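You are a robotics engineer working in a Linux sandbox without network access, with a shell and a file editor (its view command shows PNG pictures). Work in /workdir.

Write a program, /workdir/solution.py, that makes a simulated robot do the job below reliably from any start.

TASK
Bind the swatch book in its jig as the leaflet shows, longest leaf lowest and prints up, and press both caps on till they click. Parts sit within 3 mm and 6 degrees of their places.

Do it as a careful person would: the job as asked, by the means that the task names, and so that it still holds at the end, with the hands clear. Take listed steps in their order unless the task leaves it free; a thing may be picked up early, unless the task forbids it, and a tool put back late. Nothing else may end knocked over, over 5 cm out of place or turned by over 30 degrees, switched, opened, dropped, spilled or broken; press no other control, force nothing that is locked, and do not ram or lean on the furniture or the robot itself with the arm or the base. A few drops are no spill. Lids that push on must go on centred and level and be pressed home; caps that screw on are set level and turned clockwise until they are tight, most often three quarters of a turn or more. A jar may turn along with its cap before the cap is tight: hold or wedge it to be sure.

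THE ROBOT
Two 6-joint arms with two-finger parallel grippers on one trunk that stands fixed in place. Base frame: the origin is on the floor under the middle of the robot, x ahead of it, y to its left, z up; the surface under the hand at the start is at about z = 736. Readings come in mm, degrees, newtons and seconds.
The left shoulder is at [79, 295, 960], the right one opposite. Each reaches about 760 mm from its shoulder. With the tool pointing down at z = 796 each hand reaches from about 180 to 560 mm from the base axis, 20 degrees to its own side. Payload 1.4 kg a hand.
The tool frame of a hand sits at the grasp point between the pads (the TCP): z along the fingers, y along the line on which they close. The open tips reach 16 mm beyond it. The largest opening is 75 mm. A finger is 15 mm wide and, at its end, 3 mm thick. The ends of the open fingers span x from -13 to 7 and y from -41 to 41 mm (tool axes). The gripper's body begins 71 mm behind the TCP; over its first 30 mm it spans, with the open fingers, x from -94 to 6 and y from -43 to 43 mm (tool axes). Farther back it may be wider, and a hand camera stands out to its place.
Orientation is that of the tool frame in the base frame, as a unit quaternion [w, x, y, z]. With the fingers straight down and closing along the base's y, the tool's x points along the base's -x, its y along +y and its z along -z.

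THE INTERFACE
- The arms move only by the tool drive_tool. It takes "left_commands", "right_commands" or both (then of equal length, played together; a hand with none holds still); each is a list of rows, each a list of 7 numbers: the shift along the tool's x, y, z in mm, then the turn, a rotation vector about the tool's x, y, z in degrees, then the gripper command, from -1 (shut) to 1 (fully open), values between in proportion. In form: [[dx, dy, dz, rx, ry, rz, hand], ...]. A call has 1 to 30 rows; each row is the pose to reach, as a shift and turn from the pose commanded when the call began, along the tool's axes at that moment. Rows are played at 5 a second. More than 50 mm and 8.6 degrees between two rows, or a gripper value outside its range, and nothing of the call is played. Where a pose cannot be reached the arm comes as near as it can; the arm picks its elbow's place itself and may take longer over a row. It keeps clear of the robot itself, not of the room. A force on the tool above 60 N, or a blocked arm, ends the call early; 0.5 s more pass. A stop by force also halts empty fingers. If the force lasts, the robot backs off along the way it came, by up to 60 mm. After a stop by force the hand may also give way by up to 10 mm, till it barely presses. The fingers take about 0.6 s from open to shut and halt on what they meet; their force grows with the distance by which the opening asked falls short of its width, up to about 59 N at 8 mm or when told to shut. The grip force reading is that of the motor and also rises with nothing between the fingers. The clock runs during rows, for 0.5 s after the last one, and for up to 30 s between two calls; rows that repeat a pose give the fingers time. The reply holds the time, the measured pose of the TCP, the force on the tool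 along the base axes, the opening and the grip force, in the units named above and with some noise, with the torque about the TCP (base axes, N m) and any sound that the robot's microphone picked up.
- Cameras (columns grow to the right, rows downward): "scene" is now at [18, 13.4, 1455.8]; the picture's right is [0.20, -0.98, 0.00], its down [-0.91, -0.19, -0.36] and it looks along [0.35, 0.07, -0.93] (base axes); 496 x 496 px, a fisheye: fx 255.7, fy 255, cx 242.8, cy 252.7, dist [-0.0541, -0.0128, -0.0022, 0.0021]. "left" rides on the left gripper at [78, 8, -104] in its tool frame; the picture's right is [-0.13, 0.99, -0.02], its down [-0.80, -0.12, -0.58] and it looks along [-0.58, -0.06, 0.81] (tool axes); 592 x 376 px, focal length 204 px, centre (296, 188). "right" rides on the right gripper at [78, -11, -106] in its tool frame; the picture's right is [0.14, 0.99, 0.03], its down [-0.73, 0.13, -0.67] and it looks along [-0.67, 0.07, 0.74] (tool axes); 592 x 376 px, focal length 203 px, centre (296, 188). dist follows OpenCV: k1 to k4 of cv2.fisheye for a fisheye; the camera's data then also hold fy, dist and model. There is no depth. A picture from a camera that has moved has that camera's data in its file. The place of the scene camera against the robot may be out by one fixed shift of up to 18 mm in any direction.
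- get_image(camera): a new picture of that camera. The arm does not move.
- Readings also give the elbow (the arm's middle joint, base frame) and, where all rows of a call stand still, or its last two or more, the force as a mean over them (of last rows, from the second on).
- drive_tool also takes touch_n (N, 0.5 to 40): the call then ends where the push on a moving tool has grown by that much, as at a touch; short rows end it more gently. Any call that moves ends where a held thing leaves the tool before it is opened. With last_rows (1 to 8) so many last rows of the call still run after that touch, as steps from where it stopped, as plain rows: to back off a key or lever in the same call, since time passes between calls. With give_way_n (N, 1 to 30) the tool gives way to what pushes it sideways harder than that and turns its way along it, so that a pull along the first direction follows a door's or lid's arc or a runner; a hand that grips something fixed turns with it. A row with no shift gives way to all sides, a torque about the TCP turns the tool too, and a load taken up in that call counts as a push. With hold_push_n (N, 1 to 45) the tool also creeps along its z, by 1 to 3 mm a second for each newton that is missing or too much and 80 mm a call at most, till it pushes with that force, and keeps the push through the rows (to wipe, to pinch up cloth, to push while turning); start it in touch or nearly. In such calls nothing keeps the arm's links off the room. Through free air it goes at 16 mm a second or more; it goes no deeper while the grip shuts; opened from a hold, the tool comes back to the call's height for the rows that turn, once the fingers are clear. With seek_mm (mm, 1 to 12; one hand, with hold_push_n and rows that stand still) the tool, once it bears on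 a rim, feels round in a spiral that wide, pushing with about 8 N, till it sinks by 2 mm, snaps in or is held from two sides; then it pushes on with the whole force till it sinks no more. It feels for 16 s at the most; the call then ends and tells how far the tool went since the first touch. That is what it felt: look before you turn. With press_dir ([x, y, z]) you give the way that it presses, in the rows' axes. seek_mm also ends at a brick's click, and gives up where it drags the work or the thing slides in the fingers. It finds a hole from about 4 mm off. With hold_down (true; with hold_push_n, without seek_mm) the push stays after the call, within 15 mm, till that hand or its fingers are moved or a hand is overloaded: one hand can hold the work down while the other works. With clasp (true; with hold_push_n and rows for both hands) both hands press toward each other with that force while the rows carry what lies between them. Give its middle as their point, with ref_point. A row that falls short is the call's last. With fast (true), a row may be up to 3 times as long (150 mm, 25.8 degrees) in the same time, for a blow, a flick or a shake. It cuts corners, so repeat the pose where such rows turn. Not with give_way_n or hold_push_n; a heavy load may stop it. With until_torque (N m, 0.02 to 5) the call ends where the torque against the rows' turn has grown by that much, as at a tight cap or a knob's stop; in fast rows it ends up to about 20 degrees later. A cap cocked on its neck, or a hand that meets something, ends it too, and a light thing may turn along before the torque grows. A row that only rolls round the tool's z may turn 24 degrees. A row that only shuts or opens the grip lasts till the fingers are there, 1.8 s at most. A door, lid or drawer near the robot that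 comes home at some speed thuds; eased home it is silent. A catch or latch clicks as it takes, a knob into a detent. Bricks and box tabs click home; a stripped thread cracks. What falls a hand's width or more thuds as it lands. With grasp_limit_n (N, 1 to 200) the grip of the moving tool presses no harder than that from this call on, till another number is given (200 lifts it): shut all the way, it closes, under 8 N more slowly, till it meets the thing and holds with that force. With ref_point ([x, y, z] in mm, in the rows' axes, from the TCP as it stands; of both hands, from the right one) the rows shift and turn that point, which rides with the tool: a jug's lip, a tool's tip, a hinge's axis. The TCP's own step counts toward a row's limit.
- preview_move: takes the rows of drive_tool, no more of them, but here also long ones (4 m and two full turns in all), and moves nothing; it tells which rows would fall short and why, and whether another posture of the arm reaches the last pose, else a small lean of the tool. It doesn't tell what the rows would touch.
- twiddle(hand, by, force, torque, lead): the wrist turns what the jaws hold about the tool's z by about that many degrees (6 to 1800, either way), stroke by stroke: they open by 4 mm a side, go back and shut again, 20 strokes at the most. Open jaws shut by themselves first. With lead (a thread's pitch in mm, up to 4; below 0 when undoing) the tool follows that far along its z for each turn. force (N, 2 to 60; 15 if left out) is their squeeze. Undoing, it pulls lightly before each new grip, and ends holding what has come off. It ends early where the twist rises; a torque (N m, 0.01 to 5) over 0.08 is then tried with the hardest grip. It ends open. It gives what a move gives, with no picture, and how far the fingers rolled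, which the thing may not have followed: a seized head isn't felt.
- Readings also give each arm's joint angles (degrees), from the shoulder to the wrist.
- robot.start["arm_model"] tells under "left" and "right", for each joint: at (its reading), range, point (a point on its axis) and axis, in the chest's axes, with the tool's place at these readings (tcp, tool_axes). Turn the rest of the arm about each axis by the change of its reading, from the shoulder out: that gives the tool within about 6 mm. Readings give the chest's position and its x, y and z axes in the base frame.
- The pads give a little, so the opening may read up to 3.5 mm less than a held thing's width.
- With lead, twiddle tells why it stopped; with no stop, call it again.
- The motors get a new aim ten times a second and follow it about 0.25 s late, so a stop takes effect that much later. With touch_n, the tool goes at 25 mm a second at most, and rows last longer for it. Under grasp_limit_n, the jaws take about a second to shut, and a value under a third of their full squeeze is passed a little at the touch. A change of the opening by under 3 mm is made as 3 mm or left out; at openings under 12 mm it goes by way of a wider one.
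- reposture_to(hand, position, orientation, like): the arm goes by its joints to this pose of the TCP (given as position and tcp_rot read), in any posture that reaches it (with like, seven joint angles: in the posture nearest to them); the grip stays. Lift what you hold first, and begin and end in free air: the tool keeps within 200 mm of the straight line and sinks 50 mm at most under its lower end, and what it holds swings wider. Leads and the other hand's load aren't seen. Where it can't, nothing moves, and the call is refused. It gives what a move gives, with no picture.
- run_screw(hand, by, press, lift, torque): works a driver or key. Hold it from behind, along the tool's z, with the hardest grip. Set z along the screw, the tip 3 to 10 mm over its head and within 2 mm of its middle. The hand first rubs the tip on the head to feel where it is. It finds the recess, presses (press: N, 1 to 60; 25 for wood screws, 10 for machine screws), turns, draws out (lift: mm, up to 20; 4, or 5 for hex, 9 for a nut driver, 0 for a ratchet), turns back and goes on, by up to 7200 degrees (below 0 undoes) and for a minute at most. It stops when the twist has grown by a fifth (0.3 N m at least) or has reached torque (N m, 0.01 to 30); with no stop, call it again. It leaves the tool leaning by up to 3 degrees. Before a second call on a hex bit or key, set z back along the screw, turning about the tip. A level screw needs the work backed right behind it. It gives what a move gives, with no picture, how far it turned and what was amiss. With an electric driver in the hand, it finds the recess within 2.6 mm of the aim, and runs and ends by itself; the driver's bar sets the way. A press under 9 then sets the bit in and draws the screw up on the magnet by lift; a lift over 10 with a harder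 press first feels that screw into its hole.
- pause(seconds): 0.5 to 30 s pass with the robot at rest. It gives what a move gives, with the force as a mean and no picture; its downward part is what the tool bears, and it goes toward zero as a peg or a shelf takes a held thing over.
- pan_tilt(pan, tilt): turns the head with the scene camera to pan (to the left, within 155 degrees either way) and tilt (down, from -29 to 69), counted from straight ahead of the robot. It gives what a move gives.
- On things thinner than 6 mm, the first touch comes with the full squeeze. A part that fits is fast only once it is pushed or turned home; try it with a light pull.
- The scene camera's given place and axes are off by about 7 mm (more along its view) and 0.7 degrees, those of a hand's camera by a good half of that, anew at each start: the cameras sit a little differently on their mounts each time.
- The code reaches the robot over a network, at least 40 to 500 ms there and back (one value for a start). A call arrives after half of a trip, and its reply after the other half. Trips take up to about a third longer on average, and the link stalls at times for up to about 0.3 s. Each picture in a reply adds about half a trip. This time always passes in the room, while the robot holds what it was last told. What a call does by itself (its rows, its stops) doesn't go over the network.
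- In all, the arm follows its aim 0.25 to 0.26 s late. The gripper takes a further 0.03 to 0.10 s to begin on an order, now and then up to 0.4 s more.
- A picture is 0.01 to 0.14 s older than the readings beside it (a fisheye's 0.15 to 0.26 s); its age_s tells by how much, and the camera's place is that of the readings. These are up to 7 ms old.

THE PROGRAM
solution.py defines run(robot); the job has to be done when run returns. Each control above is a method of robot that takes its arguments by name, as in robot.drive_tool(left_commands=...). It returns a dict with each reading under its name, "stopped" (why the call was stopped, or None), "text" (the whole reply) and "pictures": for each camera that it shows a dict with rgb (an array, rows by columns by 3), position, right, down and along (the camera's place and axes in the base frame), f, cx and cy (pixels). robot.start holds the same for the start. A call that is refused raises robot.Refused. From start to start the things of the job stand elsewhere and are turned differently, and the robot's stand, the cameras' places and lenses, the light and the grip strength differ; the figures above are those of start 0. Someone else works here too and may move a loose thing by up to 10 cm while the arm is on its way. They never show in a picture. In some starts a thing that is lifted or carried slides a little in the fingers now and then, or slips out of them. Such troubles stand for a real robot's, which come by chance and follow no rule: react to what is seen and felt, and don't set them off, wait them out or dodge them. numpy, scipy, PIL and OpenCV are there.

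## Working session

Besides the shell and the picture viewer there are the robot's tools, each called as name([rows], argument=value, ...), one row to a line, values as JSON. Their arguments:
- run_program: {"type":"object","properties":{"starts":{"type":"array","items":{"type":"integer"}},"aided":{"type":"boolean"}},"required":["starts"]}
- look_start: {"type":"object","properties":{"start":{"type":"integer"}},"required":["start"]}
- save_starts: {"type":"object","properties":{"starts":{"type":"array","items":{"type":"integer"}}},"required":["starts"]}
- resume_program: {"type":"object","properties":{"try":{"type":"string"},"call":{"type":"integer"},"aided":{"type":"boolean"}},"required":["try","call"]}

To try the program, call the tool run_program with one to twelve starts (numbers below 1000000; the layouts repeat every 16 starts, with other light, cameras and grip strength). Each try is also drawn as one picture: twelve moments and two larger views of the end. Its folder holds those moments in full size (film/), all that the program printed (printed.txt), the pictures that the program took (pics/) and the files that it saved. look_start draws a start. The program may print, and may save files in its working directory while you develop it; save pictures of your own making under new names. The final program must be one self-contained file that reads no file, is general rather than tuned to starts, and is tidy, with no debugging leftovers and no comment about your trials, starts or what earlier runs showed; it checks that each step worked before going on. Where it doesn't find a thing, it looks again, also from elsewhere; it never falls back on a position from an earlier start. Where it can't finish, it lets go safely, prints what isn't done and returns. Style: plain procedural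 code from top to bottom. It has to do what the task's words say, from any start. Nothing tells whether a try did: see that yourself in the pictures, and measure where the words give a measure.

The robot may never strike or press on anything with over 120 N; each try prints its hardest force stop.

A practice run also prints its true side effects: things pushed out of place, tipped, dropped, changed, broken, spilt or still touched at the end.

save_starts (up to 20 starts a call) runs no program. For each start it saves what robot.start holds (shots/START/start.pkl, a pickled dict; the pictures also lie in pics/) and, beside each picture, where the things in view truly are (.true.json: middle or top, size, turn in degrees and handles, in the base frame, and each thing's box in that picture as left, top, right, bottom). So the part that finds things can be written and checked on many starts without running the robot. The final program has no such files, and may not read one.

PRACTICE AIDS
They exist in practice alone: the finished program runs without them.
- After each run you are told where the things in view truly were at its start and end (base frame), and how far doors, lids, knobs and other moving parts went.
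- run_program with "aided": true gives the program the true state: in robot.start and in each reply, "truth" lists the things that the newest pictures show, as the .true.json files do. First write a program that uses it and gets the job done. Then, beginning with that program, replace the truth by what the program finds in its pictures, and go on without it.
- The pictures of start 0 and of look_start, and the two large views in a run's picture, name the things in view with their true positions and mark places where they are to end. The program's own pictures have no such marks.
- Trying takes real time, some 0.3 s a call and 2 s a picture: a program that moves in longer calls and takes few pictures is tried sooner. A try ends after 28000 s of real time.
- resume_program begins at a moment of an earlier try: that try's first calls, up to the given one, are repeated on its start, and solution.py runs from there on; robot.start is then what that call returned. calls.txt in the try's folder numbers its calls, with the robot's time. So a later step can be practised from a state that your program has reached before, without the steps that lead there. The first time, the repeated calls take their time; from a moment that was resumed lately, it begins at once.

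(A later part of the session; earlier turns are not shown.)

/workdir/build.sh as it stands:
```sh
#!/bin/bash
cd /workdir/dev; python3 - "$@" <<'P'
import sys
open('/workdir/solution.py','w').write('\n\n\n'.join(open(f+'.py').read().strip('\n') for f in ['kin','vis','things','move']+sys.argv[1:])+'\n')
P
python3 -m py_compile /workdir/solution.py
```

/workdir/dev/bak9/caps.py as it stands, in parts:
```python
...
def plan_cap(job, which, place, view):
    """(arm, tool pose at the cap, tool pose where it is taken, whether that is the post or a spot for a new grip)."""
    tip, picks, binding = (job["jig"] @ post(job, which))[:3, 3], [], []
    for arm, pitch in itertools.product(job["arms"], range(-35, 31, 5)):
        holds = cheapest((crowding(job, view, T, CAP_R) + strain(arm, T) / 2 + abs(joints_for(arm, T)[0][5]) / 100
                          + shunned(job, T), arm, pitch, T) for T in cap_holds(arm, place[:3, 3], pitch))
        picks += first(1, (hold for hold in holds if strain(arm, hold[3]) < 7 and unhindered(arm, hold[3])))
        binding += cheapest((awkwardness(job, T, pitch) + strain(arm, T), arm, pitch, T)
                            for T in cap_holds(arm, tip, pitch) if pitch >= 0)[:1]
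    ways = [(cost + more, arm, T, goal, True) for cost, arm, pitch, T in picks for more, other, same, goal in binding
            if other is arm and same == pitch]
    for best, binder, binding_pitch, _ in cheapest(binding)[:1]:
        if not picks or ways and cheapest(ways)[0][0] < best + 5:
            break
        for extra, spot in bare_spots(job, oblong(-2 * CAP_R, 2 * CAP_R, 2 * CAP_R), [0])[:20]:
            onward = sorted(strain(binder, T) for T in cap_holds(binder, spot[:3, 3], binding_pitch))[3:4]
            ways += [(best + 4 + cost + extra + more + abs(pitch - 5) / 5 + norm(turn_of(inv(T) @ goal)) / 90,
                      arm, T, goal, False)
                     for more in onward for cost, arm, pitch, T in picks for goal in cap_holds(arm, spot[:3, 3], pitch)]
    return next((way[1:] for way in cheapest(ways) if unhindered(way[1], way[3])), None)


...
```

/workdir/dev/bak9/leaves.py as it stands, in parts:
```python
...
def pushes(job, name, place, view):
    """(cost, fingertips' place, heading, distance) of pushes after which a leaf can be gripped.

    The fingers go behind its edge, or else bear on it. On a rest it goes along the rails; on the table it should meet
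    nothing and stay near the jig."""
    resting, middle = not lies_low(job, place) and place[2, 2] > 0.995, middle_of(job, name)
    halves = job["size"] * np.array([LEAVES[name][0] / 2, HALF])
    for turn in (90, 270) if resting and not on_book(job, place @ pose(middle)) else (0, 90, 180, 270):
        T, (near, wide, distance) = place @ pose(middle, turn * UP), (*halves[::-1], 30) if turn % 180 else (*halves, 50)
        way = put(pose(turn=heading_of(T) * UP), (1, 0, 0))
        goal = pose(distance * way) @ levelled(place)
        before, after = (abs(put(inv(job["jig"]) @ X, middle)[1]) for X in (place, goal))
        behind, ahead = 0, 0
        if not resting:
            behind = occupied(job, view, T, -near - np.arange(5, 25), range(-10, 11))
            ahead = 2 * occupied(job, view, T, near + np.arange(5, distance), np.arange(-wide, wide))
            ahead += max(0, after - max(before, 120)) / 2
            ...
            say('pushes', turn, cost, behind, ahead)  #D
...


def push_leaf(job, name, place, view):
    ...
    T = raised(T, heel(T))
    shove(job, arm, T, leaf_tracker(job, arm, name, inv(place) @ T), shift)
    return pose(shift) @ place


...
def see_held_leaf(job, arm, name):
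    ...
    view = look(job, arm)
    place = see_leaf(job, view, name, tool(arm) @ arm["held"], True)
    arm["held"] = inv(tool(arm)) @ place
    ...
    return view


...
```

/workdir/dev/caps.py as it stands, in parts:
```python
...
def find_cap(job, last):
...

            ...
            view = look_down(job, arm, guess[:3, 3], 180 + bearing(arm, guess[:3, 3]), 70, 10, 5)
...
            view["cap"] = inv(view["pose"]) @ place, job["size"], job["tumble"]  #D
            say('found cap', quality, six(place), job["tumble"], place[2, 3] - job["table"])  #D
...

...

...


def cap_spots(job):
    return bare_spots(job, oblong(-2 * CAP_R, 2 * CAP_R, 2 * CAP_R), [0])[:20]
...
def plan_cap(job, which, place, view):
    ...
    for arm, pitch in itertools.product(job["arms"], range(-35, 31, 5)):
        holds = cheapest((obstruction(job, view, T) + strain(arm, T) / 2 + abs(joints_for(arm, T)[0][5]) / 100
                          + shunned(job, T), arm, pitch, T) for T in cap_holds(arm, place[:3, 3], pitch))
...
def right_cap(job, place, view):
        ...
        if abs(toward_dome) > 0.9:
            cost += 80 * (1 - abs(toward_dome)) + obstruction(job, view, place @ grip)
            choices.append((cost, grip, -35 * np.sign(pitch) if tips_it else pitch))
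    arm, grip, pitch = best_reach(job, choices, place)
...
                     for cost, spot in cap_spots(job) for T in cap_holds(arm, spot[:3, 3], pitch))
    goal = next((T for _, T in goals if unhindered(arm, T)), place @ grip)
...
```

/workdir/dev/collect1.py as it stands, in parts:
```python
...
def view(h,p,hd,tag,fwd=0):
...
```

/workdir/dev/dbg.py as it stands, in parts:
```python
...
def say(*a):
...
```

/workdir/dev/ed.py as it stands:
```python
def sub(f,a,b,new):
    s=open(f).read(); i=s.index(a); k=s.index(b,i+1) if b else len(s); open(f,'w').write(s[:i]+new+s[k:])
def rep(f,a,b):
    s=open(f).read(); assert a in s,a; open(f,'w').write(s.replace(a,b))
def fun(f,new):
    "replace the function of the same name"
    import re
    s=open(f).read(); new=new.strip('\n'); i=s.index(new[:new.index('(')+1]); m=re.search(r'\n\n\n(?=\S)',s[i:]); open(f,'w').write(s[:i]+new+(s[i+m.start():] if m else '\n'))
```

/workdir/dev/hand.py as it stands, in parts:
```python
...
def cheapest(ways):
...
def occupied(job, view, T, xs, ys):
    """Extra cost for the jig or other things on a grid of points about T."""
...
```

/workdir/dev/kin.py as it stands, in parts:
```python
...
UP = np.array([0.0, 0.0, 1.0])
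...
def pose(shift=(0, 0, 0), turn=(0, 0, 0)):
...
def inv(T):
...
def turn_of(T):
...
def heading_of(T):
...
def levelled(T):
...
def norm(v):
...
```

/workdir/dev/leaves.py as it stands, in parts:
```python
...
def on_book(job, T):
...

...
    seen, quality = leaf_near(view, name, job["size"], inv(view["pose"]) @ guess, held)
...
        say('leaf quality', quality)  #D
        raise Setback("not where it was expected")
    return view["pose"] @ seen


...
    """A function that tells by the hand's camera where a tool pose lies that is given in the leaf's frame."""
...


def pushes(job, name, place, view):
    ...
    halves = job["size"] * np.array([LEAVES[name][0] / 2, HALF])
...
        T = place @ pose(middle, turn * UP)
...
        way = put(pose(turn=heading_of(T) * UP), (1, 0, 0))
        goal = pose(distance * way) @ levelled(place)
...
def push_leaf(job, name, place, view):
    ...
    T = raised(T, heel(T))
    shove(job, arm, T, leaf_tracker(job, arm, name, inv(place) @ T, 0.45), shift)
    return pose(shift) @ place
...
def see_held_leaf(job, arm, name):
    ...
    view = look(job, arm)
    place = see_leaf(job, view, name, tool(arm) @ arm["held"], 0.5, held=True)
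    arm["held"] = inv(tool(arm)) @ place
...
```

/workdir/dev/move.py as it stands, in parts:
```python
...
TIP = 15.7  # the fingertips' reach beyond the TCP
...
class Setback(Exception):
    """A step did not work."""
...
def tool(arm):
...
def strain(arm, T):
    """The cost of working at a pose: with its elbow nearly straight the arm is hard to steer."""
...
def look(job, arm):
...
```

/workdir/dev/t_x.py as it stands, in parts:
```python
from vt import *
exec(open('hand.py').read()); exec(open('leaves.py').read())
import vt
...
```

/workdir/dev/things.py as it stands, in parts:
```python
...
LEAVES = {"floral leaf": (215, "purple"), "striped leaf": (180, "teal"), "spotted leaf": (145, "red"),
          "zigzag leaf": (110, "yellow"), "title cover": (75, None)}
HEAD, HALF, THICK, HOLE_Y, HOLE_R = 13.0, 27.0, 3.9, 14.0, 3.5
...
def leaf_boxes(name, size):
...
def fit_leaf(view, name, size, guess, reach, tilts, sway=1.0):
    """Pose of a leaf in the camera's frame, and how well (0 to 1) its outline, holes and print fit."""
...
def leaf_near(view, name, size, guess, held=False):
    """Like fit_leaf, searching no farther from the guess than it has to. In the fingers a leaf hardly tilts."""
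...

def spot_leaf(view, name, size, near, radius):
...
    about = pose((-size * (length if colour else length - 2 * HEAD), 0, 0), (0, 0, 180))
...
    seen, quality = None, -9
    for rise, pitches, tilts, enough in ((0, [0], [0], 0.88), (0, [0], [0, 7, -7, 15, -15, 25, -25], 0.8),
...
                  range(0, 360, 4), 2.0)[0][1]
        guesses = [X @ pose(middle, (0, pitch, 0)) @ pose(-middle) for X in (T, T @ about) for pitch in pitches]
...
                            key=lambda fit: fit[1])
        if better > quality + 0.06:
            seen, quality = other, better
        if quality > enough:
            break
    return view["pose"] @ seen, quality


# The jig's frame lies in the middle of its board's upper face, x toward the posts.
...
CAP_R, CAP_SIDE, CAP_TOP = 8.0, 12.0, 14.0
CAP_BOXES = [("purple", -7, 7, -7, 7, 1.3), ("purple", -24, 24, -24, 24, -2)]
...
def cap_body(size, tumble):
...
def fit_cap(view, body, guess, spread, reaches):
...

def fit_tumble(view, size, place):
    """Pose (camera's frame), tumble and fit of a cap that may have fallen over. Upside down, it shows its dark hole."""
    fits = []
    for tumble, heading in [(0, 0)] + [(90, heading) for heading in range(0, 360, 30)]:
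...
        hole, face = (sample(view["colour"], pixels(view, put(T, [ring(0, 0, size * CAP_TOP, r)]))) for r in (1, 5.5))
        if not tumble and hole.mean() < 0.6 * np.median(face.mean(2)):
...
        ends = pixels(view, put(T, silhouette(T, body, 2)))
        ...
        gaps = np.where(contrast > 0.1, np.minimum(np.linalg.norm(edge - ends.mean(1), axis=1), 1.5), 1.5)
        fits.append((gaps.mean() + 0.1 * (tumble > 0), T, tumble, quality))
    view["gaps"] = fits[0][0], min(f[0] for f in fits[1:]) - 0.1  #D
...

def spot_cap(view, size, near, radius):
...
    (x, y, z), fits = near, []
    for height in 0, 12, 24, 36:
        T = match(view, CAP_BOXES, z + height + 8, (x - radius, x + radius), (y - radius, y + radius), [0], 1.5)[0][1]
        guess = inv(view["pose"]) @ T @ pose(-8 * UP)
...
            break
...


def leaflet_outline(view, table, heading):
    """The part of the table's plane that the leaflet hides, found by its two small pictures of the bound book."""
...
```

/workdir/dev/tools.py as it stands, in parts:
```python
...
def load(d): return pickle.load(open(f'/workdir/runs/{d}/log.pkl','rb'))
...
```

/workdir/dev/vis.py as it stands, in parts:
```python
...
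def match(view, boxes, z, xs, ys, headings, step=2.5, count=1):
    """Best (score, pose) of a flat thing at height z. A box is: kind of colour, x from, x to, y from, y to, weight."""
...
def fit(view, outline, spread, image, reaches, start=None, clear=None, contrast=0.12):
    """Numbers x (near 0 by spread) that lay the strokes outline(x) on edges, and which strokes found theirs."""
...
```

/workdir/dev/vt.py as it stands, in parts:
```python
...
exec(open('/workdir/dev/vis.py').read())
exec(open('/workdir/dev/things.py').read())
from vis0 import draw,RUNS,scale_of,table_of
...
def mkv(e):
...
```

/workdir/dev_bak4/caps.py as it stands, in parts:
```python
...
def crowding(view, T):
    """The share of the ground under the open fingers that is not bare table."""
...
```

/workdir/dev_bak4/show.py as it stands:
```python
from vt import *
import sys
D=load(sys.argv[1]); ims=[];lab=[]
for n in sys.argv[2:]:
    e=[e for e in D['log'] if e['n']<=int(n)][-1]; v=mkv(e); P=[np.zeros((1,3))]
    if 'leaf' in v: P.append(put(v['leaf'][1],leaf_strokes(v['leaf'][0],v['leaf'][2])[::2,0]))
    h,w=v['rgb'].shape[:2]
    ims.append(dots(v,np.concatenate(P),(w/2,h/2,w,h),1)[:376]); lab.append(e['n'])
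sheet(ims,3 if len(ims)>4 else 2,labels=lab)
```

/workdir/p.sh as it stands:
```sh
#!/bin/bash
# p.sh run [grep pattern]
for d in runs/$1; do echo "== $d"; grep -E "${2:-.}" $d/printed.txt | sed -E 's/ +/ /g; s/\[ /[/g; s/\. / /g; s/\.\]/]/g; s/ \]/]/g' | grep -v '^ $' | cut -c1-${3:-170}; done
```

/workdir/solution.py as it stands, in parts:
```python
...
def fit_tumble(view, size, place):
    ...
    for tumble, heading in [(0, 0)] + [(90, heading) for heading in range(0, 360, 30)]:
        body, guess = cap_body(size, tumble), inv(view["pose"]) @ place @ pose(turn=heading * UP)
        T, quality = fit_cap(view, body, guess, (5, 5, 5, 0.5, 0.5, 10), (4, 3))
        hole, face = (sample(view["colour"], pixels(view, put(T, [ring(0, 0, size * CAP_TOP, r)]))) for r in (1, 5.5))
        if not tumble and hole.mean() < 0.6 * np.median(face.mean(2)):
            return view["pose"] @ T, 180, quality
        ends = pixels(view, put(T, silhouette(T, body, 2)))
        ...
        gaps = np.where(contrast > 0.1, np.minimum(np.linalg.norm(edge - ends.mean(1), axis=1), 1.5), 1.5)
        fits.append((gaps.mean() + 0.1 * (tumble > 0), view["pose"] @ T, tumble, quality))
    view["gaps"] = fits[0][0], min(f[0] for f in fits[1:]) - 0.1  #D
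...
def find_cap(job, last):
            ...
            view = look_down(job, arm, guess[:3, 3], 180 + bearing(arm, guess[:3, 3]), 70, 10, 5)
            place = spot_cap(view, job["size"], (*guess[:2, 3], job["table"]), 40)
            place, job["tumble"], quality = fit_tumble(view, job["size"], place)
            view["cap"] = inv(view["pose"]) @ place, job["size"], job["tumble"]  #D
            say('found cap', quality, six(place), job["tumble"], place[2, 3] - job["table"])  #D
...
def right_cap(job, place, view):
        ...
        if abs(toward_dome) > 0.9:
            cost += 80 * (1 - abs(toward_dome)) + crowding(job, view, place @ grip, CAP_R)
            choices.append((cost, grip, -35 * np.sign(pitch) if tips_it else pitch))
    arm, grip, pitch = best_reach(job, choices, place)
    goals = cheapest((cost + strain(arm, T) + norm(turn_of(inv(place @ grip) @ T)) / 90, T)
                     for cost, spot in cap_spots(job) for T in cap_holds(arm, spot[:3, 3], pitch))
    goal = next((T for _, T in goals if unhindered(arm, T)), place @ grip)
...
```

```bash
cd /workdir/dev && cat > /tmp/e.py <<'E'
from ed import *
sub('things.py','def spot_cap(','def fit_tumble(','')
rep('things.py','def leaflet_outline(','''def spot_cap(view, size, near, radius):
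    """Pose (base frame), tumble and fit of a cap within radius of a place, on the table or on something there."""
    (x, y, z), fits = near, []
    for height in 0, 12, 24, 36:
        T = match(view, CAP_BOXES, z + height + 8, (x - radius, x + radius), (y - radius, y + radius), [0], 1.5)[0][1]
        guess = inv(view["pose"]) @ T @ pose(-8 * UP)
        seen, _ = fit_cap(view, cap_body(size, 0), guess, (9, 9, 5, 0.5, 0.5, 0.01), (6, 3))
        seen, tumble, quality = fit_tumble(view, size, seen)
        fits.append((view["pose"] @ seen, tumble, quality - 0.1 * (height > 0)))
        if quality > 0.9:
            break
    return max(fits, key=lambda fit: fit[2])


def leaflet_outline(''')
rep('things.py','''def fit_tumble(view, size, place):
    """Pose (base frame), tumble and fit''','''def fit_tumble(view, size, place):
    """Pose (camera's frame), tumble and fit''')
rep('things.py','''        body, guess = cap_body(size, tumble), inv(view["pose"]) @ place @ pose(turn=heading * UP)
        T, quality = fit_cap(view, body, guess, (5, 5, 5, 0.5, 0.5, 10), (4, 3))''','''        body = cap_body(size, tumble)
        T, quality = fit_cap(view, body, place @ pose(turn=heading * UP), (5, 5, 5, 0.5, 0.5, 10), (4, 3))''')
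rep('things.py','return view["pose"] @ T, 180, quality','return T, 180, quality')
rep('things.py','(tumble > 0), view["pose"] @ T, tumble, quality))','(tumble > 0), T, tumble, quality))')
rep('caps.py','''            place = spot_cap(view, job["size"], (*guess[:2, 3], job["table"]), 40)
            place, job["tumble"], quality = fit_tumble(view, job["size"], place)
''','''            place, job["tumble"], quality = spot_cap(view, job["size"], (*guess[:2, 3], job["table"]), 40)
''')
rep('caps.py','''def cap_spots(''','''def obstruction(job, view, T):
    """The cost of what stands in the way of a grip on a cap. A slant can bring the camera down low, too."""
    under_camera = occupied(job, view, T @ pose(TIP * UP), range(15, 170, 5), range(-30, 31, 10))
    return crowding(job, view, T, CAP_R) + under_camera * max(0, -T[2, 0] - 0.3)


def cap_spots(''')
rep('caps.py','cheapest((crowding(job, view, T, CAP_R) + strain(arm, T) / 2','cheapest((obstruction(job, view, T) + strain(arm, T) / 2')
rep('caps.py','crowding(job, view, place @ grip, CAP_R)','obstruction(job, view, place @ grip)')
rep('caps.py','''    goals = cheapest((cost + strain(arm, T) + norm(turn_of(inv(place @ grip) @ T)) / 90, T)
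''','''    goals = cheapest((cost + strain(arm, T) + obstruction(job, view, T) + norm(turn_of(inv(place @ grip) @ T)) / 90, T)
''')
fun('leaves.py','''
def see_leaf(job, view, name, guess, least, held=False):
    seen, quality = leaf_near(view, name, job["size"], inv(view["pose"]) @ guess, held)
    if quality < least:
        say('leaf quality', quality)  #D
        raise Setback("not where it was expected")
    return view["pose"] @ seen
''')
fun('leaves.py','''
def leaf_tracker(job, arm, name, grip, least=0.6):
    """A function that tells by the hand's camera where a tool pose lies that is given in the leaf's frame."""
    return lambda T: see_leaf(job, look(job, arm), name, T @ inv(grip), least) @ grip
''')
rep('leaves.py','tool(arm) @ arm["held"], True)','tool(arm) @ arm["held"], 0.5, held=True)')
rep('leaves.py','leaf_tracker(job, arm, name, inv(place) @ T), shift)','leaf_tracker(job, arm, name, inv(place) @ T, 0.45), shift)')
rep('leaves.py','''    for turn in (90, 270) if resting and not on_book(job, place @ pose(middle)) else (0, 90, 180, 270):
        T = place @ pose(middle, turn * UP)
        near, wide, distance = (*halves[::-1], 30) if turn % 180 else (*halves, 50)
''','''    moves = [(90, 30), (270, 30)]
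    if not resting or on_book(job, place @ pose(middle)):
        moves += [(turn, 50) for turn in (0, 90, 180, 270)]
    for turn, distance in moves:
        T = place @ pose(middle, turn * UP)
        near, wide = halves[::-1] if turn % 180 else halves
''')
fun('things.py','''
def spot_leaf(view, name, size, near, radius):
    """Pose (base frame) and fit of a leaf whose middle lies within radius of a place: flat, tilted or propped up."""
    (x, y, z), (length, colour) = near, LEAVES[name]
    about = pose((-size * (length if colour else length - 2 * HEAD), 0, 0), (0, 0, 180))
    middle = np.array([size * (HEAD - length / 2), 0, 0])
    seen, quality = None, -9
    for rise, slopes, tilts, enough in ((0, [0], [0], 0.88), (0, [0], [0, 7, -7, 15, -15, 25, -25], 0.8),
                                        (20, [0, 12, -12, 24, -24, 36, -36], [0, 7, -7], 0)):
        T = match(view, leaf_boxes(name, size), z + rise, (x - radius, x + radius), (y - radius, y + radius),
                  range(0, 360, 4), 2.0)[0][1]
        guesses = [X @ pose(middle, (0, slope, 0)) @ pose(-middle) for X in (T, T @ about) for slope in slopes]
        other, better = max((fit_leaf(view, name, size, inv(view["pose"]) @ guess, 16, tilts) for guess in guesses),
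                            key=lambda fit: fit[1])
        if better > quality + 0.06:
            seen, quality = other, better
        if quality > enough:
            break
    return view["pose"] @ seen, quality
'''.replace('slopes','pitches').replace('slope','pitch'))
E
PYTHONPATH=$PYTHONPATH:. python3 /tmp/e.py; cat > /tmp/s1.py <<'E'
from vt import *
import time
D=load('052_start2019'); s=D['job']['size']
for e in [e for e in D['log'] if 79<e['n']<135 and any(x.startswith('found') for x in e.get('said',[]))][:12]:
    v=mkv(e); t=time.time(); T,q=spot_leaf(v,'floral leaf',s,(395,221,v['table']+16),60); print(e['n'],'%.2f'%q,T[:3,3],turn_of(inv(levelled(T))@T),'%.1fs'%(time.time()-t))
D=load('052_start2018'); s=D['job']['size']
for e in [e for e in D['log'] if 1200<e['n']<1335 and any(x.startswith('found cap') for x in e.get('said',[]))]:
    v=mkv(e); T,t,q=spot_cap(v,s,(430,82,v['table']),40); print(e['n'],T[:3,3],t,q,heading_of(T))
E
PYTHONPATH=$PYTHONPATH:. python3 /tmp/s1.py; cd ..; ./p.sh 052_start2017 . 130 | grep -E "^#5(1|2|3)[0-9] "
```

```text
80 0.72 [385.66 309.32 806.59] [ -5.61 -12.53  -0.62] 6.0s
82 0.61 [385.04 306.26 811.71] [  0.22 -15.03   0.03] 5.9s
89 0.83 [385.55 310.2  809.29] [  1.01 -13.49   0.12] 5.8s
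91 0.73 [386.46 309.37 810.24] [  0.72 -14.81   0.09] 6.0s
93 0.85 [386.   310.18 810.74] [  0.88 -14.77   0.11] 6.0s
95 0.83 [386.2  308.04 806.9 ] [  0.29 -13.68   0.03] 5.8s
97 0.80 [386.04 310.36 817.64] [ -5.56 -17.    -0.83] 5.8s
99 0.64 [386.25 309.63 811.6 ] [ 6.39  7.26 -0.41] 6.0s
101 0.83 [386.04 310.33 809.84] [  0.39 -13.98   0.05] 6.2s
103 0.48 [405.28 153.83 734.93] [ 3.87 37.76 -1.32] 6.3s
108 0.16 [234.85 236.31 766.99] [14.96  7.19 -0.95] 6.4s
113 0.00 [370.38 368.56 766.62] [-0.  0. -0.] 6.1s
1218 [429.85  81.21 756.14] 0 0.7718226449056105 4.424033412932233
1232 [426.9   82.59 757.05] 0 0.8622716123407538 -6.323369635157376
1263 [428.53  81.53 754.67] 0 0.7719695703549818 -7.836207719051451
1286 [430.65  81.55 745.3 ] 90 0.9467563107609749 126.2738038244242
1330 [429.12  83.48 744.49] 90 0.9432170291741689 127.97543716388236
#512 bound zigzag leaf 0.885 [-0.3 -0.4 0.8 0 -0.6 0.2] 0.949
#512 tips [91.03 -0.99] 0.777 True
#512 CHECKPOINT title cover
#517 scene title cover [(0.73, array([633., -227])), (0.54, array([665., -162])), (0.43, array([565., 65])), (0.42, array([544., -
#521 found title cover 0.817 [627.2 -228.1 780.3 -0.2 -0 -83]
#521 pushes 270 13.9 0 0
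#527 hover [-1.5 -18.7 -18.6 2.2 -0.7 0.4] taps 0 elbow 60
#529 shove [0.4 -0.5 -2.6 -0.3 -0.3 0.4] [-0.6, -0.4, 4.2] [-39.7 -4.86 0]
#531 shoved 531 [11.0, 2.3, -3.6] [-1.7 0.1 0.5 -0.5 0.1 -0.4]
#536 found title cover 0.833 [593.5 -230.6 780.5 -0.4 0.1 -82.2]
```

```bash
cd /workdir/dev; python3 show.py 052_start2017 521 529 531;  cp ../pics/a.png ../pics/b.png; python3 show.py 052_start2018 1218z 1232z 1286z; python3 - <<'E'
import cv2,numpy as np
cv2.imwrite('/workdir/pics/a.png',np.vstack([cv2.imread('/workdir/pics/%s.png'%k) for k in 'ba']))
E
cd ..; grep -c "shoved" runs/04[3-9]*/printed.txt | grep -v ":0"; cd dev; python3 -W ignore score.py '04[3-9]*' | grep -E "^0|moved" | sed -E 's/setbacks.*//; s/.*moved//' | paste - - | awk '{print}' | cut -c1-110
```

```text
runs/044_start1601/printed.txt:1
runs/044_start1631/printed.txt:1
runs/045_start1602/printed.txt:1
runs/045_start1618/printed.txt:1
runs/049_start2011/printed.txt:2
043_start1603 L3 FAIL  #980 	 {'long ': 2, 'back ': 1, 'short': 0}
043_start1604 L4 FAIL  #643 	 {'short': 0, 'long ': 0, 'back ': 1}
043_start1606 L6 FAIL  #4387 	 {'long ': 1, 'short': 7, 'back ': 2}
043_start1607 L7 FAIL  #1961 	 {'short': 6, 'long ': 5, 'back ': 8}
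043_start1617 L1 FAIL  #1060 	 {'long ': 0, 'back ': 3, 'short': 0}
043_start1631 L15 FAIL  #508 	 {'short': 0, 'back ': 0, 'long ': 0}
044_start1601 L1 BOUND  #660 	 {'long ': 7, 'back ': 6, 'short': 34}
044_start1603 L3 BOUND  #778 	 {'long ': 3, 'back ': 1, 'short': 2}
044_start1604 L4 BOUND  #614 	 {'short': 0, 'long ': 0, 'back ': 1}
044_start1606 L6 BOUND  #649 	 {'long ': 5, 'short': 0, 'back ': 1}
044_start1607 L7 BOUND  #527 	 {'short': 6, 'long ': 0, 'back ': 1}
044_start1615 L15 FAIL  #905 	 {'short': 19, 'back ': 11, 'long ': 0}
044_start1618 L2 BOUND  #1876 	 {'long ': 2, 'short': 1, 'back ': 0}
044_start1631 L15 FAIL  #1498 	 {'short': 0, 'back ': 2, 'long ': 5}
045_start1602 L2 BOUND  #1363 	 {'long ': 4, 'short': 0, 'back ': 0}
045_start1615 L15 FAIL  #129 	 {'short': 0, 'back ': 44, 'long ': 0}
045_start1618 L2 BOUND  #1267 	 {'long ': 16, 'short': 1, 'back ': 0}
045_start1631 L15 BOUND  #1632 	 {'short': 3, 'back ': 1, 'long ': 2}
046_start1615 L15 FAIL  #2845 	 {'short': 0, 'back ': 13, 'long ': 6}
046_start1631 L15 BOUND  #1149 	 {'short': 0, 'back ': 9, 'long ': 1}
046_start1647 L15 FAIL  #183 	 {'short': 0, 'back ': 8, 'long ': 0}
047_start1615 L15 FAIL  #819 	 {'back ': 12, 'short': 1, 'long ': 0}
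048_start1615 L15 BOUND  #182 	 {'back ': 2, 'short': 0, 'long ': 0}
049_start1647 L15 BOUND  #706 	 {'short': 1, 'back ': 7, 'long ': 3}
049_start2000 L0 BOUND  #1056 	 {'long ': 7, 'short': 0, 'back ': 1}
049_start2005 L5 BOUND  #1003 	 {'long ': 5, 'short': 12, 'back ': 1}
049_start2008 L8 BOUND  #736 	 {'short': 8, 'long ': 0, 'back ': 4}
049_start2009 L9 BOUND  #982 	 {'long ': 0, 'short': 4, 'back ': 0}
049_start2010 L10 BOUND  #638 	 {'short': 11, 'long ': 4, 'back ': 1}
049_start2011 L11 BOUND  #589 	 {'short': 5, 'long ': 6, 'back ': 2}
049_start2012 L12 BOUND  #597 	 {'short': 0, 'long ': 1, 'back ': 1}
049_start2013 L13 BOUND  #693 	 {'short': 5, 'long ': 4, 'back ': 1}
049_start2014 L14 BOUND  #659 	 {'long ': 0, 'short': 0, 'back ': 1}
049_start2015 L15 BOUND  #644 	 {'short': 0, 'back ': 13, 'long ': 4}
```

View /workdir/pics/a.png

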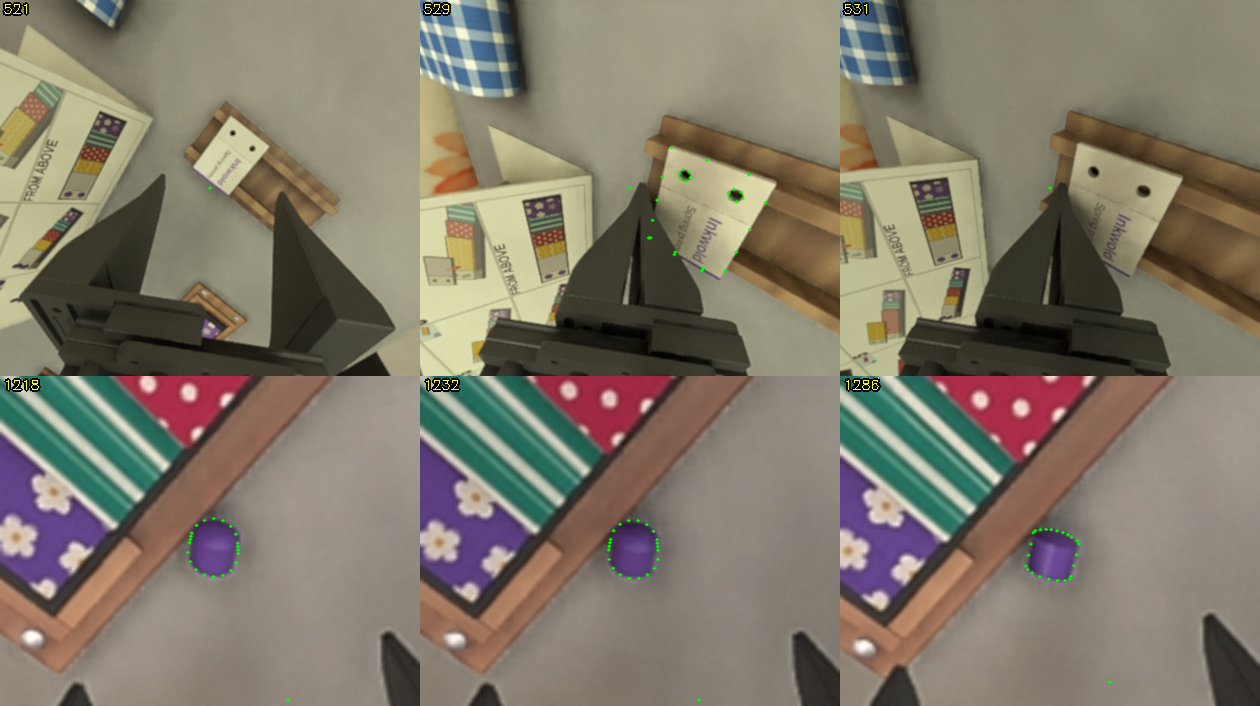

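```bash
cd /workdir; ./build.sh setup hand leaves caps job dbg drop1; python3 dev/lint.py
```

```text
unused set()
long [1940, 1944, 1946, 1950, 1955, 1961, 1963, 1966, 1974, 1987, 1991] 1992 lines
```

run_program(starts=[2019,2023,2016,2021,2024,2025,2026,2027,2028,2029], aided=true)

```text
start 2019: the program ran to its end; ended at 2603 s after 1742 calls; force stops 0; side effects: none; picture: runs/053_start2019/film.png
truly, at the start (base frame, mm): floral swatch leaf middle [347.0, 452.0, 769.0], turned -90.0 degrees; striped swatch leaf middle [431.0, -168.0, 766.0], turned 96.0 degrees; spotted swatch leaf middle [441.0, 451.0, 769.0], turned -90.0 degrees; zigzag swatch leaf middle [255.0, 456.0, 769.0], turned -112.0 degrees; title cover middle [508.0, -179.0, 766.0], turned 77.0 degrees; post cap middle [336.0, -68.0, 752.0], turned -131.0 degrees; post cap middle [501.0, -87.0, 752.0], turned 106.0 degrees; long leaf rest middle [347.0, 452.0, 756.0], turned -90.0 degrees; back cover middle [415.0, 135.0, 768.0], turned -83.0 degrees; short leaf rest middle [466.0, -172.0, 755.0], turned -103.0 degrees; leaflet middle [748.0, 136.0, 883.0], turned -84.0 degrees
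truly, at the end (base frame, mm): floral swatch leaf middle [413.0, 139.0, 758.0], turned -84.0 degrees; striped swatch leaf middle [410.0, 156.0, 762.0], turned -84.0 degrees; spotted swatch leaf middle [408.0, 173.0, 766.0], turned -84.0 degrees; zigzag swatch leaf middle [409.0, 189.0, 770.0], turned -82.0 degrees; title cover middle [406.0, 205.0, 774.0], turned -82.0 degrees; post cap middle [416.0, 230.0, 783.0], turned 163.0 degrees; post cap middle [389.0, 227.0, 783.0], turned 6.0 degrees; long leaf rest middle [353.0, 449.0, 756.0], turned -90.0 degrees

start 2023: the program ran to its end; ended at 2134 s after 1114 calls; force stops 0; side effects: none; picture: runs/053_start2023/film.png
truly, at the start (base frame, mm): floral swatch leaf middle [390.0, 205.0, 753.0], turned -84.0 degrees; striped swatch leaf middle [365.0, -394.0, 754.0], turned 124.0 degrees; spotted swatch leaf middle [476.0, 214.0, 753.0], turned -84.0 degrees; zigzag swatch leaf middle [327.0, 161.0, 753.0], turned -75.0 degrees; title cover middle [451.0, -346.0, 754.0], turned 125.0 degrees; post cap middle [361.0, -201.0, 739.0], turned -78.0 degrees; post cap middle [610.0, -286.0, 739.0], turned 99.0 degrees; short leaf rest middle [414.0, -375.0, 742.0], turned -54.0 degrees; long leaf rest middle [408.0, 185.0, 741.0], turned -74.0 degrees
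truly, at the end (base frame, mm): floral swatch leaf middle [434.0, -62.0, 745.0], turned -87.0 degrees; striped swatch leaf middle [432.0, -46.0, 748.0], turned -88.0 degrees; spotted swatch leaf middle [432.0, -29.0, 752.0], turned -87.0 degrees; zigzag swatch leaf middle [431.0, -13.0, 756.0], turned -87.0 degrees; title cover middle [430.0, 3.0, 759.0], turned -87.0 degrees; post cap middle [416.0, 25.0, 769.0], turned 9.0 degrees; post cap middle [442.0, 27.0, 769.0], turned -24.0 degrees; short leaf rest middle [417.0, -371.0, 742.0], turned -53.0 degrees; long leaf rest middle [409.0, 185.0, 741.0], turned -74.0 degrees

start 2016: the program ran to its end; ended at 1902 s after 1550 calls; force stops 0; side effects: none; picture: runs/053_start2016/film.png
truly, at the start (base frame, mm): floral swatch leaf middle [366.0, 336.0, 757.0], turned -69.0 degrees; striped swatch leaf middle [312.0, -209.0, 758.0], turned 80.0 degrees; spotted swatch leaf middle [452.0, 369.0, 753.0], turned -70.0 degrees; zigzag swatch leaf middle [281.0, 303.0, 741.0], turned -69.0 degrees; title cover middle [419.0, -199.0, 758.0], turned 99.0 degrees; post cap middle [290.0, -21.0, 744.0], turned -54.0 degrees; post cap middle [566.0, -248.0, 744.0], turned 26.0 degrees; back cover middle [381.0, 73.0, 764.0], turned -93.0 degrees; short leaf rest middle [377.0, -206.0, 746.0], turned -83.0 degrees; long leaf rest middle [405.0, 380.0, 745.0], turned -20.0 degrees; leaflet middle [716.0, 136.0, 864.0], turned -108.0 degrees
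truly, at the end (base frame, mm): floral swatch leaf middle [382.0, 76.0, 754.0], turned -93.0 degrees; striped swatch leaf middle [383.0, 95.0, 758.0], turned -93.0 degrees; spotted swatch leaf middle [383.0, 114.0, 762.0], turned -94.0 degrees; zigzag swatch leaf middle [385.0, 133.0, 766.0], turned -93.0 degrees; title cover middle [385.0, 152.0, 771.0], turned -94.0 degrees; post cap middle [372.0, 179.0, 781.0], turned 3.0 degrees; post cap middle [402.0, 178.0, 781.0], turned 119.0 degrees; long leaf rest middle [401.0, 384.0, 745.0], turned -18.0 degrees; short leaf rest middle [380.0, -211.0, 746.0], turned -82.0 degrees

start 2021: the program ran to its end; ended at 2346 s after 1833 calls; force stops 0; side effects: none; picture: runs/053_start2021/film.png
truly, at the start (base frame, mm): floral swatch leaf middle [328.0, 395.0, 759.0], turned -92.0 degrees; striped swatch leaf middle [291.0, -244.0, 758.0], turned 78.0 degrees; spotted swatch leaf middle [424.0, 392.0, 759.0], turned -92.0 degrees; zigzag swatch leaf middle [234.0, 398.0, 759.0], turned -110.0 degrees; title cover middle [374.0, -262.0, 758.0], turned 90.0 degrees; post cap middle [619.0, -208.0, 743.0], turned -4.0 degrees; post cap middle [529.0, 33.0, 743.0], turned -134.0 degrees; long leaf rest middle [328.0, 395.0, 747.0], turned -92.0 degrees; back cover middle [390.0, 52.0, 759.0], turned -85.0 degrees; short leaf rest middle [334.0, -253.0, 746.0], turned -102.0 degrees; leaflet middle [685.0, 116.0, 870.0], turned -90.0 degrees
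truly, at the end (base frame, mm): floral swatch leaf middle [389.0, 54.0, 749.0], turned -85.0 degrees; striped swatch leaf middle [387.0, 72.0, 753.0], turned -85.0 degrees; spotted swatch leaf middle [385.0, 89.0, 757.0], turned -85.0 degrees; zigzag swatch leaf middle [384.0, 107.0, 761.0], turned -85.0 degrees; title cover middle [382.0, 124.0, 765.0], turned -85.0 degrees; post cap middle [366.0, 147.0, 775.0], turned 167.0 degrees; post cap middle [394.0, 149.0, 775.0], turned 11.0 degrees; long leaf rest middle [331.0, 392.0, 747.0], turned -91.0 degrees; short leaf rest middle [328.0, -254.0, 746.0], turned -102.0 degrees

start 2024: the program ran to its end; ended at 2887 s after 840 calls; force stops 0; side effects: book table sign was pushed out of place; picture: runs/053_start2024/film.png
truly, at the start (base frame, mm): floral swatch leaf middle [493.0, 255.0, 761.0], turned -102.0 degrees; striped swatch leaf middle [477.0, -331.0, 760.0], turned 72.0 degrees; spotted swatch leaf middle [577.0, 237.0, 761.0], turned -102.0 degrees; zigzag swatch leaf middle [409.0, 274.0, 761.0], turned -102.0 degrees; title cover middle [556.0, -381.0, 760.0], turned -131.0 degrees; post cap middle [582.0, -497.0, 745.0], turned -155.0 degrees; post cap middle [548.0, -194.0, 745.0], turned -3.0 degrees; back cover middle [471.0, -61.0, 760.0], turned -88.0 degrees; long leaf rest middle [493.0, 255.0, 748.0], turned -102.0 degrees; short leaf rest middle [519.0, -355.0, 748.0], turned -126.0 degrees
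truly, at the end (base frame, mm): floral swatch leaf middle [472.0, -59.0, 751.0], turned -88.0 degrees; striped swatch leaf middle [472.0, -42.0, 755.0], turned -88.0 degrees; spotted swatch leaf middle [471.0, -26.0, 758.0], turned -88.0 degrees; zigzag swatch leaf middle [472.0, -8.0, 762.0], turned -86.0 degrees; title cover middle [430.0, -42.0, 754.0], turned -86.0 degrees; post cap middle [582.0, -497.0, 745.0], turned -155.0 degrees; post cap middle [548.0, -194.0, 745.0], turned -3.0 degrees; short leaf rest middle [509.0, -352.0, 748.0], turned -128.0 degrees; long leaf rest middle [493.0, 255.0, 748.0], turned -102.0 degrees

start 2025: the program ran to its end; ended at 2011 s after 1624 calls; force stops 0; side effects: none; picture: runs/053_start2025/film.png
truly, at the start (base frame, mm): floral swatch leaf middle [360.0, 281.0, 754.0], turned -57.0 degrees; striped swatch leaf middle [311.0, -235.0, 751.0], turned 85.0 degrees; spotted swatch leaf middle [430.0, 328.0, 754.0], turned -57.0 degrees; zigzag swatch leaf middle [290.0, 235.0, 754.0], turned -57.0 degrees; title cover middle [400.0, -227.0, 751.0], turned 83.0 degrees; post cap middle [373.0, -375.0, 738.0], turned -60.0 degrees; post cap middle [324.0, -109.0, 738.0], turned 158.0 degrees; long leaf rest middle [360.0, 281.0, 741.0], turned -57.0 degrees; back cover middle [402.0, 30.0, 754.0], turned -85.0 degrees; short leaf rest middle [360.0, -219.0, 740.0], turned -103.0 degrees; leaflet middle [694.0, 113.0, 855.0], turned -76.0 degrees
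truly, at the end (base frame, mm): floral swatch leaf middle [402.0, 32.0, 744.0], turned -85.0 degrees; striped swatch leaf middle [401.0, 50.0, 748.0], turned -85.0 degrees; spotted swatch leaf middle [400.0, 67.0, 752.0], turned -85.0 degrees; zigzag swatch leaf middle [397.0, 85.0, 756.0], turned -85.0 degrees; title cover middle [396.0, 102.0, 760.0], turned -85.0 degrees; post cap middle [408.0, 128.0, 770.0], turned 131.0 degrees; post cap middle [380.0, 125.0, 770.0], turned 87.0 degrees; long leaf rest middle [359.0, 284.0, 741.0], turned -58.0 degrees; short leaf rest middle [359.0, -230.0, 740.0], turned -102.0 degrees

start 2026: the program ran to its end; ended at 1972 s after 1128 calls; force stops 0; side effects: none; picture: runs/053_start2026/film.png
truly, at the start (base frame, mm): floral swatch leaf middle [404.0, 260.0, 763.0], turned -105.0 degrees; striped swatch leaf middle [267.0, -261.0, 760.0], turned 75.0 degrees; spotted swatch leaf middle [489.0, 237.0, 763.0], turned -105.0 degrees; zigzag swatch leaf middle [315.0, 298.0, 763.0], turned -115.0 degrees; title cover middle [357.0, -260.0, 760.0], turned 86.0 degrees; post cap middle [446.0, -360.0, 747.0], turned -155.0 degrees; post cap middle [528.0, -385.0, 747.0], turned 172.0 degrees; back cover middle [386.0, -25.0, 763.0], turned -96.0 degrees; long leaf rest middle [404.0, 260.0, 750.0], turned -105.0 degrees; short leaf rest middle [312.0, -248.0, 749.0], turned -106.0 degrees; leaflet middle [683.0, 14.0, 878.0], turned -104.0 degrees
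truly, at the end (base frame, mm): floral swatch leaf middle [385.0, -22.0, 753.0], turned -96.0 degrees; striped swatch leaf middle [387.0, -6.0, 757.0], turned -96.0 degrees; spotted swatch leaf middle [389.0, 12.0, 761.0], turned -96.0 degrees; zigzag swatch leaf middle [390.0, 30.0, 765.0], turned -97.0 degrees; title cover middle [393.0, 47.0, 769.0], turned -97.0 degrees; post cap middle [382.0, 73.0, 778.0], turned -44.0 degrees; post cap middle [410.0, 70.0, 778.0], turned 54.0 degrees; short leaf rest middle [308.0, -252.0, 749.0], turned -104.0 degrees; long leaf rest middle [409.0, 259.0, 750.0], turned -106.0 degrees

start 2027: the program ran to its end; ended at 3079 s after 1573 calls; force stops 0; side effects: none; picture: runs/053_start2027/film.png
truly, at the start (base frame, mm): floral swatch leaf middle [490.0, 263.0, 771.0], turned -67.0 degrees; striped swatch leaf middle [450.0, -300.0, 771.0], turned 111.0 degrees; spotted swatch leaf middle [572.0, 298.0, 771.0], turned -67.0 degrees; zigzag swatch leaf middle [394.0, 239.0, 771.0], turned -80.0 degrees; title cover middle [539.0, -267.0, 771.0], turned -56.0 degrees; post cap middle [351.0, 10.0, 756.0], turned -2.0 degrees; post cap middle [754.0, -247.0, 756.0], turned 69.0 degrees; long leaf rest middle [490.0, 263.0, 759.0], turned -67.0 degrees; short leaf rest middle [494.0, -284.0, 759.0], turned -69.0 degrees
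truly, at the end (base frame, mm): floral swatch leaf middle [484.0, 2.0, 766.0], turned -98.0 degrees; striped swatch leaf middle [487.0, 21.0, 770.0], turned -98.0 degrees; spotted swatch leaf middle [490.0, 38.0, 774.0], turned -98.0 degrees; zigzag swatch leaf middle [494.0, 56.0, 779.0], turned -96.0 degrees; title cover middle [495.0, 75.0, 783.0], turned -96.0 degrees; post cap middle [483.0, 103.0, 793.0], turned -96.0 degrees; post cap middle [513.0, 99.0, 793.0], turned 73.0 degrees; short leaf rest middle [495.0, -283.0, 759.0], turned -69.0 degrees; long leaf rest middle [493.0, 264.0, 759.0], turned -67.0 degrees

start 2028: the program ran to its end; ended at 2339 s after 959 calls; force stops 0; side effects: none; picture: runs/053_start2028/film.png
truly, at the start (base frame, mm): floral swatch leaf middle [509.0, 392.0, 766.0], turned -72.0 degrees; striped swatch leaf middle [365.0, -257.0, 767.0], turned 87.0 degrees; spotted swatch leaf middle [599.0, 421.0, 766.0], turned -72.0 degrees; zigzag swatch leaf middle [418.0, 362.0, 760.0], turned -72.0 degrees; title cover middle [453.0, -257.0, 767.0], turned 85.0 degrees; post cap middle [464.0, -374.0, 751.0], turned 77.0 degrees; post cap middle [485.0, -107.0, 751.0], turned -79.0 degrees; short leaf rest middle [410.0, -259.0, 755.0], turned -93.0 degrees; back cover middle [482.0, 42.0, 767.0], turned -94.0 degrees; long leaf rest middle [521.0, 373.0, 754.0], turned -52.0 degrees
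truly, at the end (base frame, mm): floral swatch leaf middle [482.0, 45.0, 757.0], turned -94.0 degrees; striped swatch leaf middle [484.0, 62.0, 761.0], turned -94.0 degrees; spotted swatch leaf middle [484.0, 80.0, 765.0], turned -94.0 degrees; zigzag swatch leaf middle [486.0, 97.0, 769.0], turned -93.0 degrees; title cover middle [487.0, 114.0, 773.0], turned -94.0 degrees; post cap middle [502.0, 138.0, 783.0], turned -116.0 degrees; post cap middle [474.0, 140.0, 783.0], turned -47.0 degrees; short leaf rest middle [410.0, -259.0, 755.0], turned -93.0 degrees; long leaf rest middle [520.0, 372.0, 754.0], turned -52.0 degrees

start 2029: the program ran to its end; ended at 3358 s after 1561 calls; force stops 0; side effects: none; picture: runs/053_start2029/film.png
truly, at the start (base frame, mm): floral swatch leaf middle [538.0, 334.0, 767.0], turned -68.0 degrees; striped swatch leaf middle [493.0, -352.0, 766.0], turned 100.0 degrees; spotted swatch leaf middle [624.0, 369.0, 767.0], turned -68.0 degrees; zigzag swatch leaf middle [430.0, 289.0, 767.0], turned -49.0 degrees; title cover middle [575.0, -346.0, 766.0], turned 117.0 degrees; post cap middle [578.0, -81.0, 752.0], turned -166.0 degrees; short leaf rest middle [538.0, -362.0, 755.0], turned -63.0 degrees; long leaf rest middle [538.0, 334.0, 755.0], turned -68.0 degrees
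truly, at the end (base frame, mm): floral swatch leaf middle [529.0, 6.0, 758.0], turned -93.0 degrees; striped swatch leaf middle [531.0, 23.0, 761.0], turned -93.0 degrees; spotted swatch leaf middle [532.0, 41.0, 765.0], turned -93.0 degrees; zigzag swatch leaf middle [531.0, 58.0, 769.0], turned -95.0 degrees; title cover middle [533.0, 75.0, 773.0], turned -94.0 degrees; post cap middle [548.0, 98.0, 783.0], turned -167.0 degrees; post cap middle [521.0, 100.0, 783.0], turned -54.0 degrees; short leaf rest middle [536.0, -362.0, 755.0], turned -64.0 degrees; long leaf rest middle [534.0, 333.0, 755.0], turned -67.0 degrees
```

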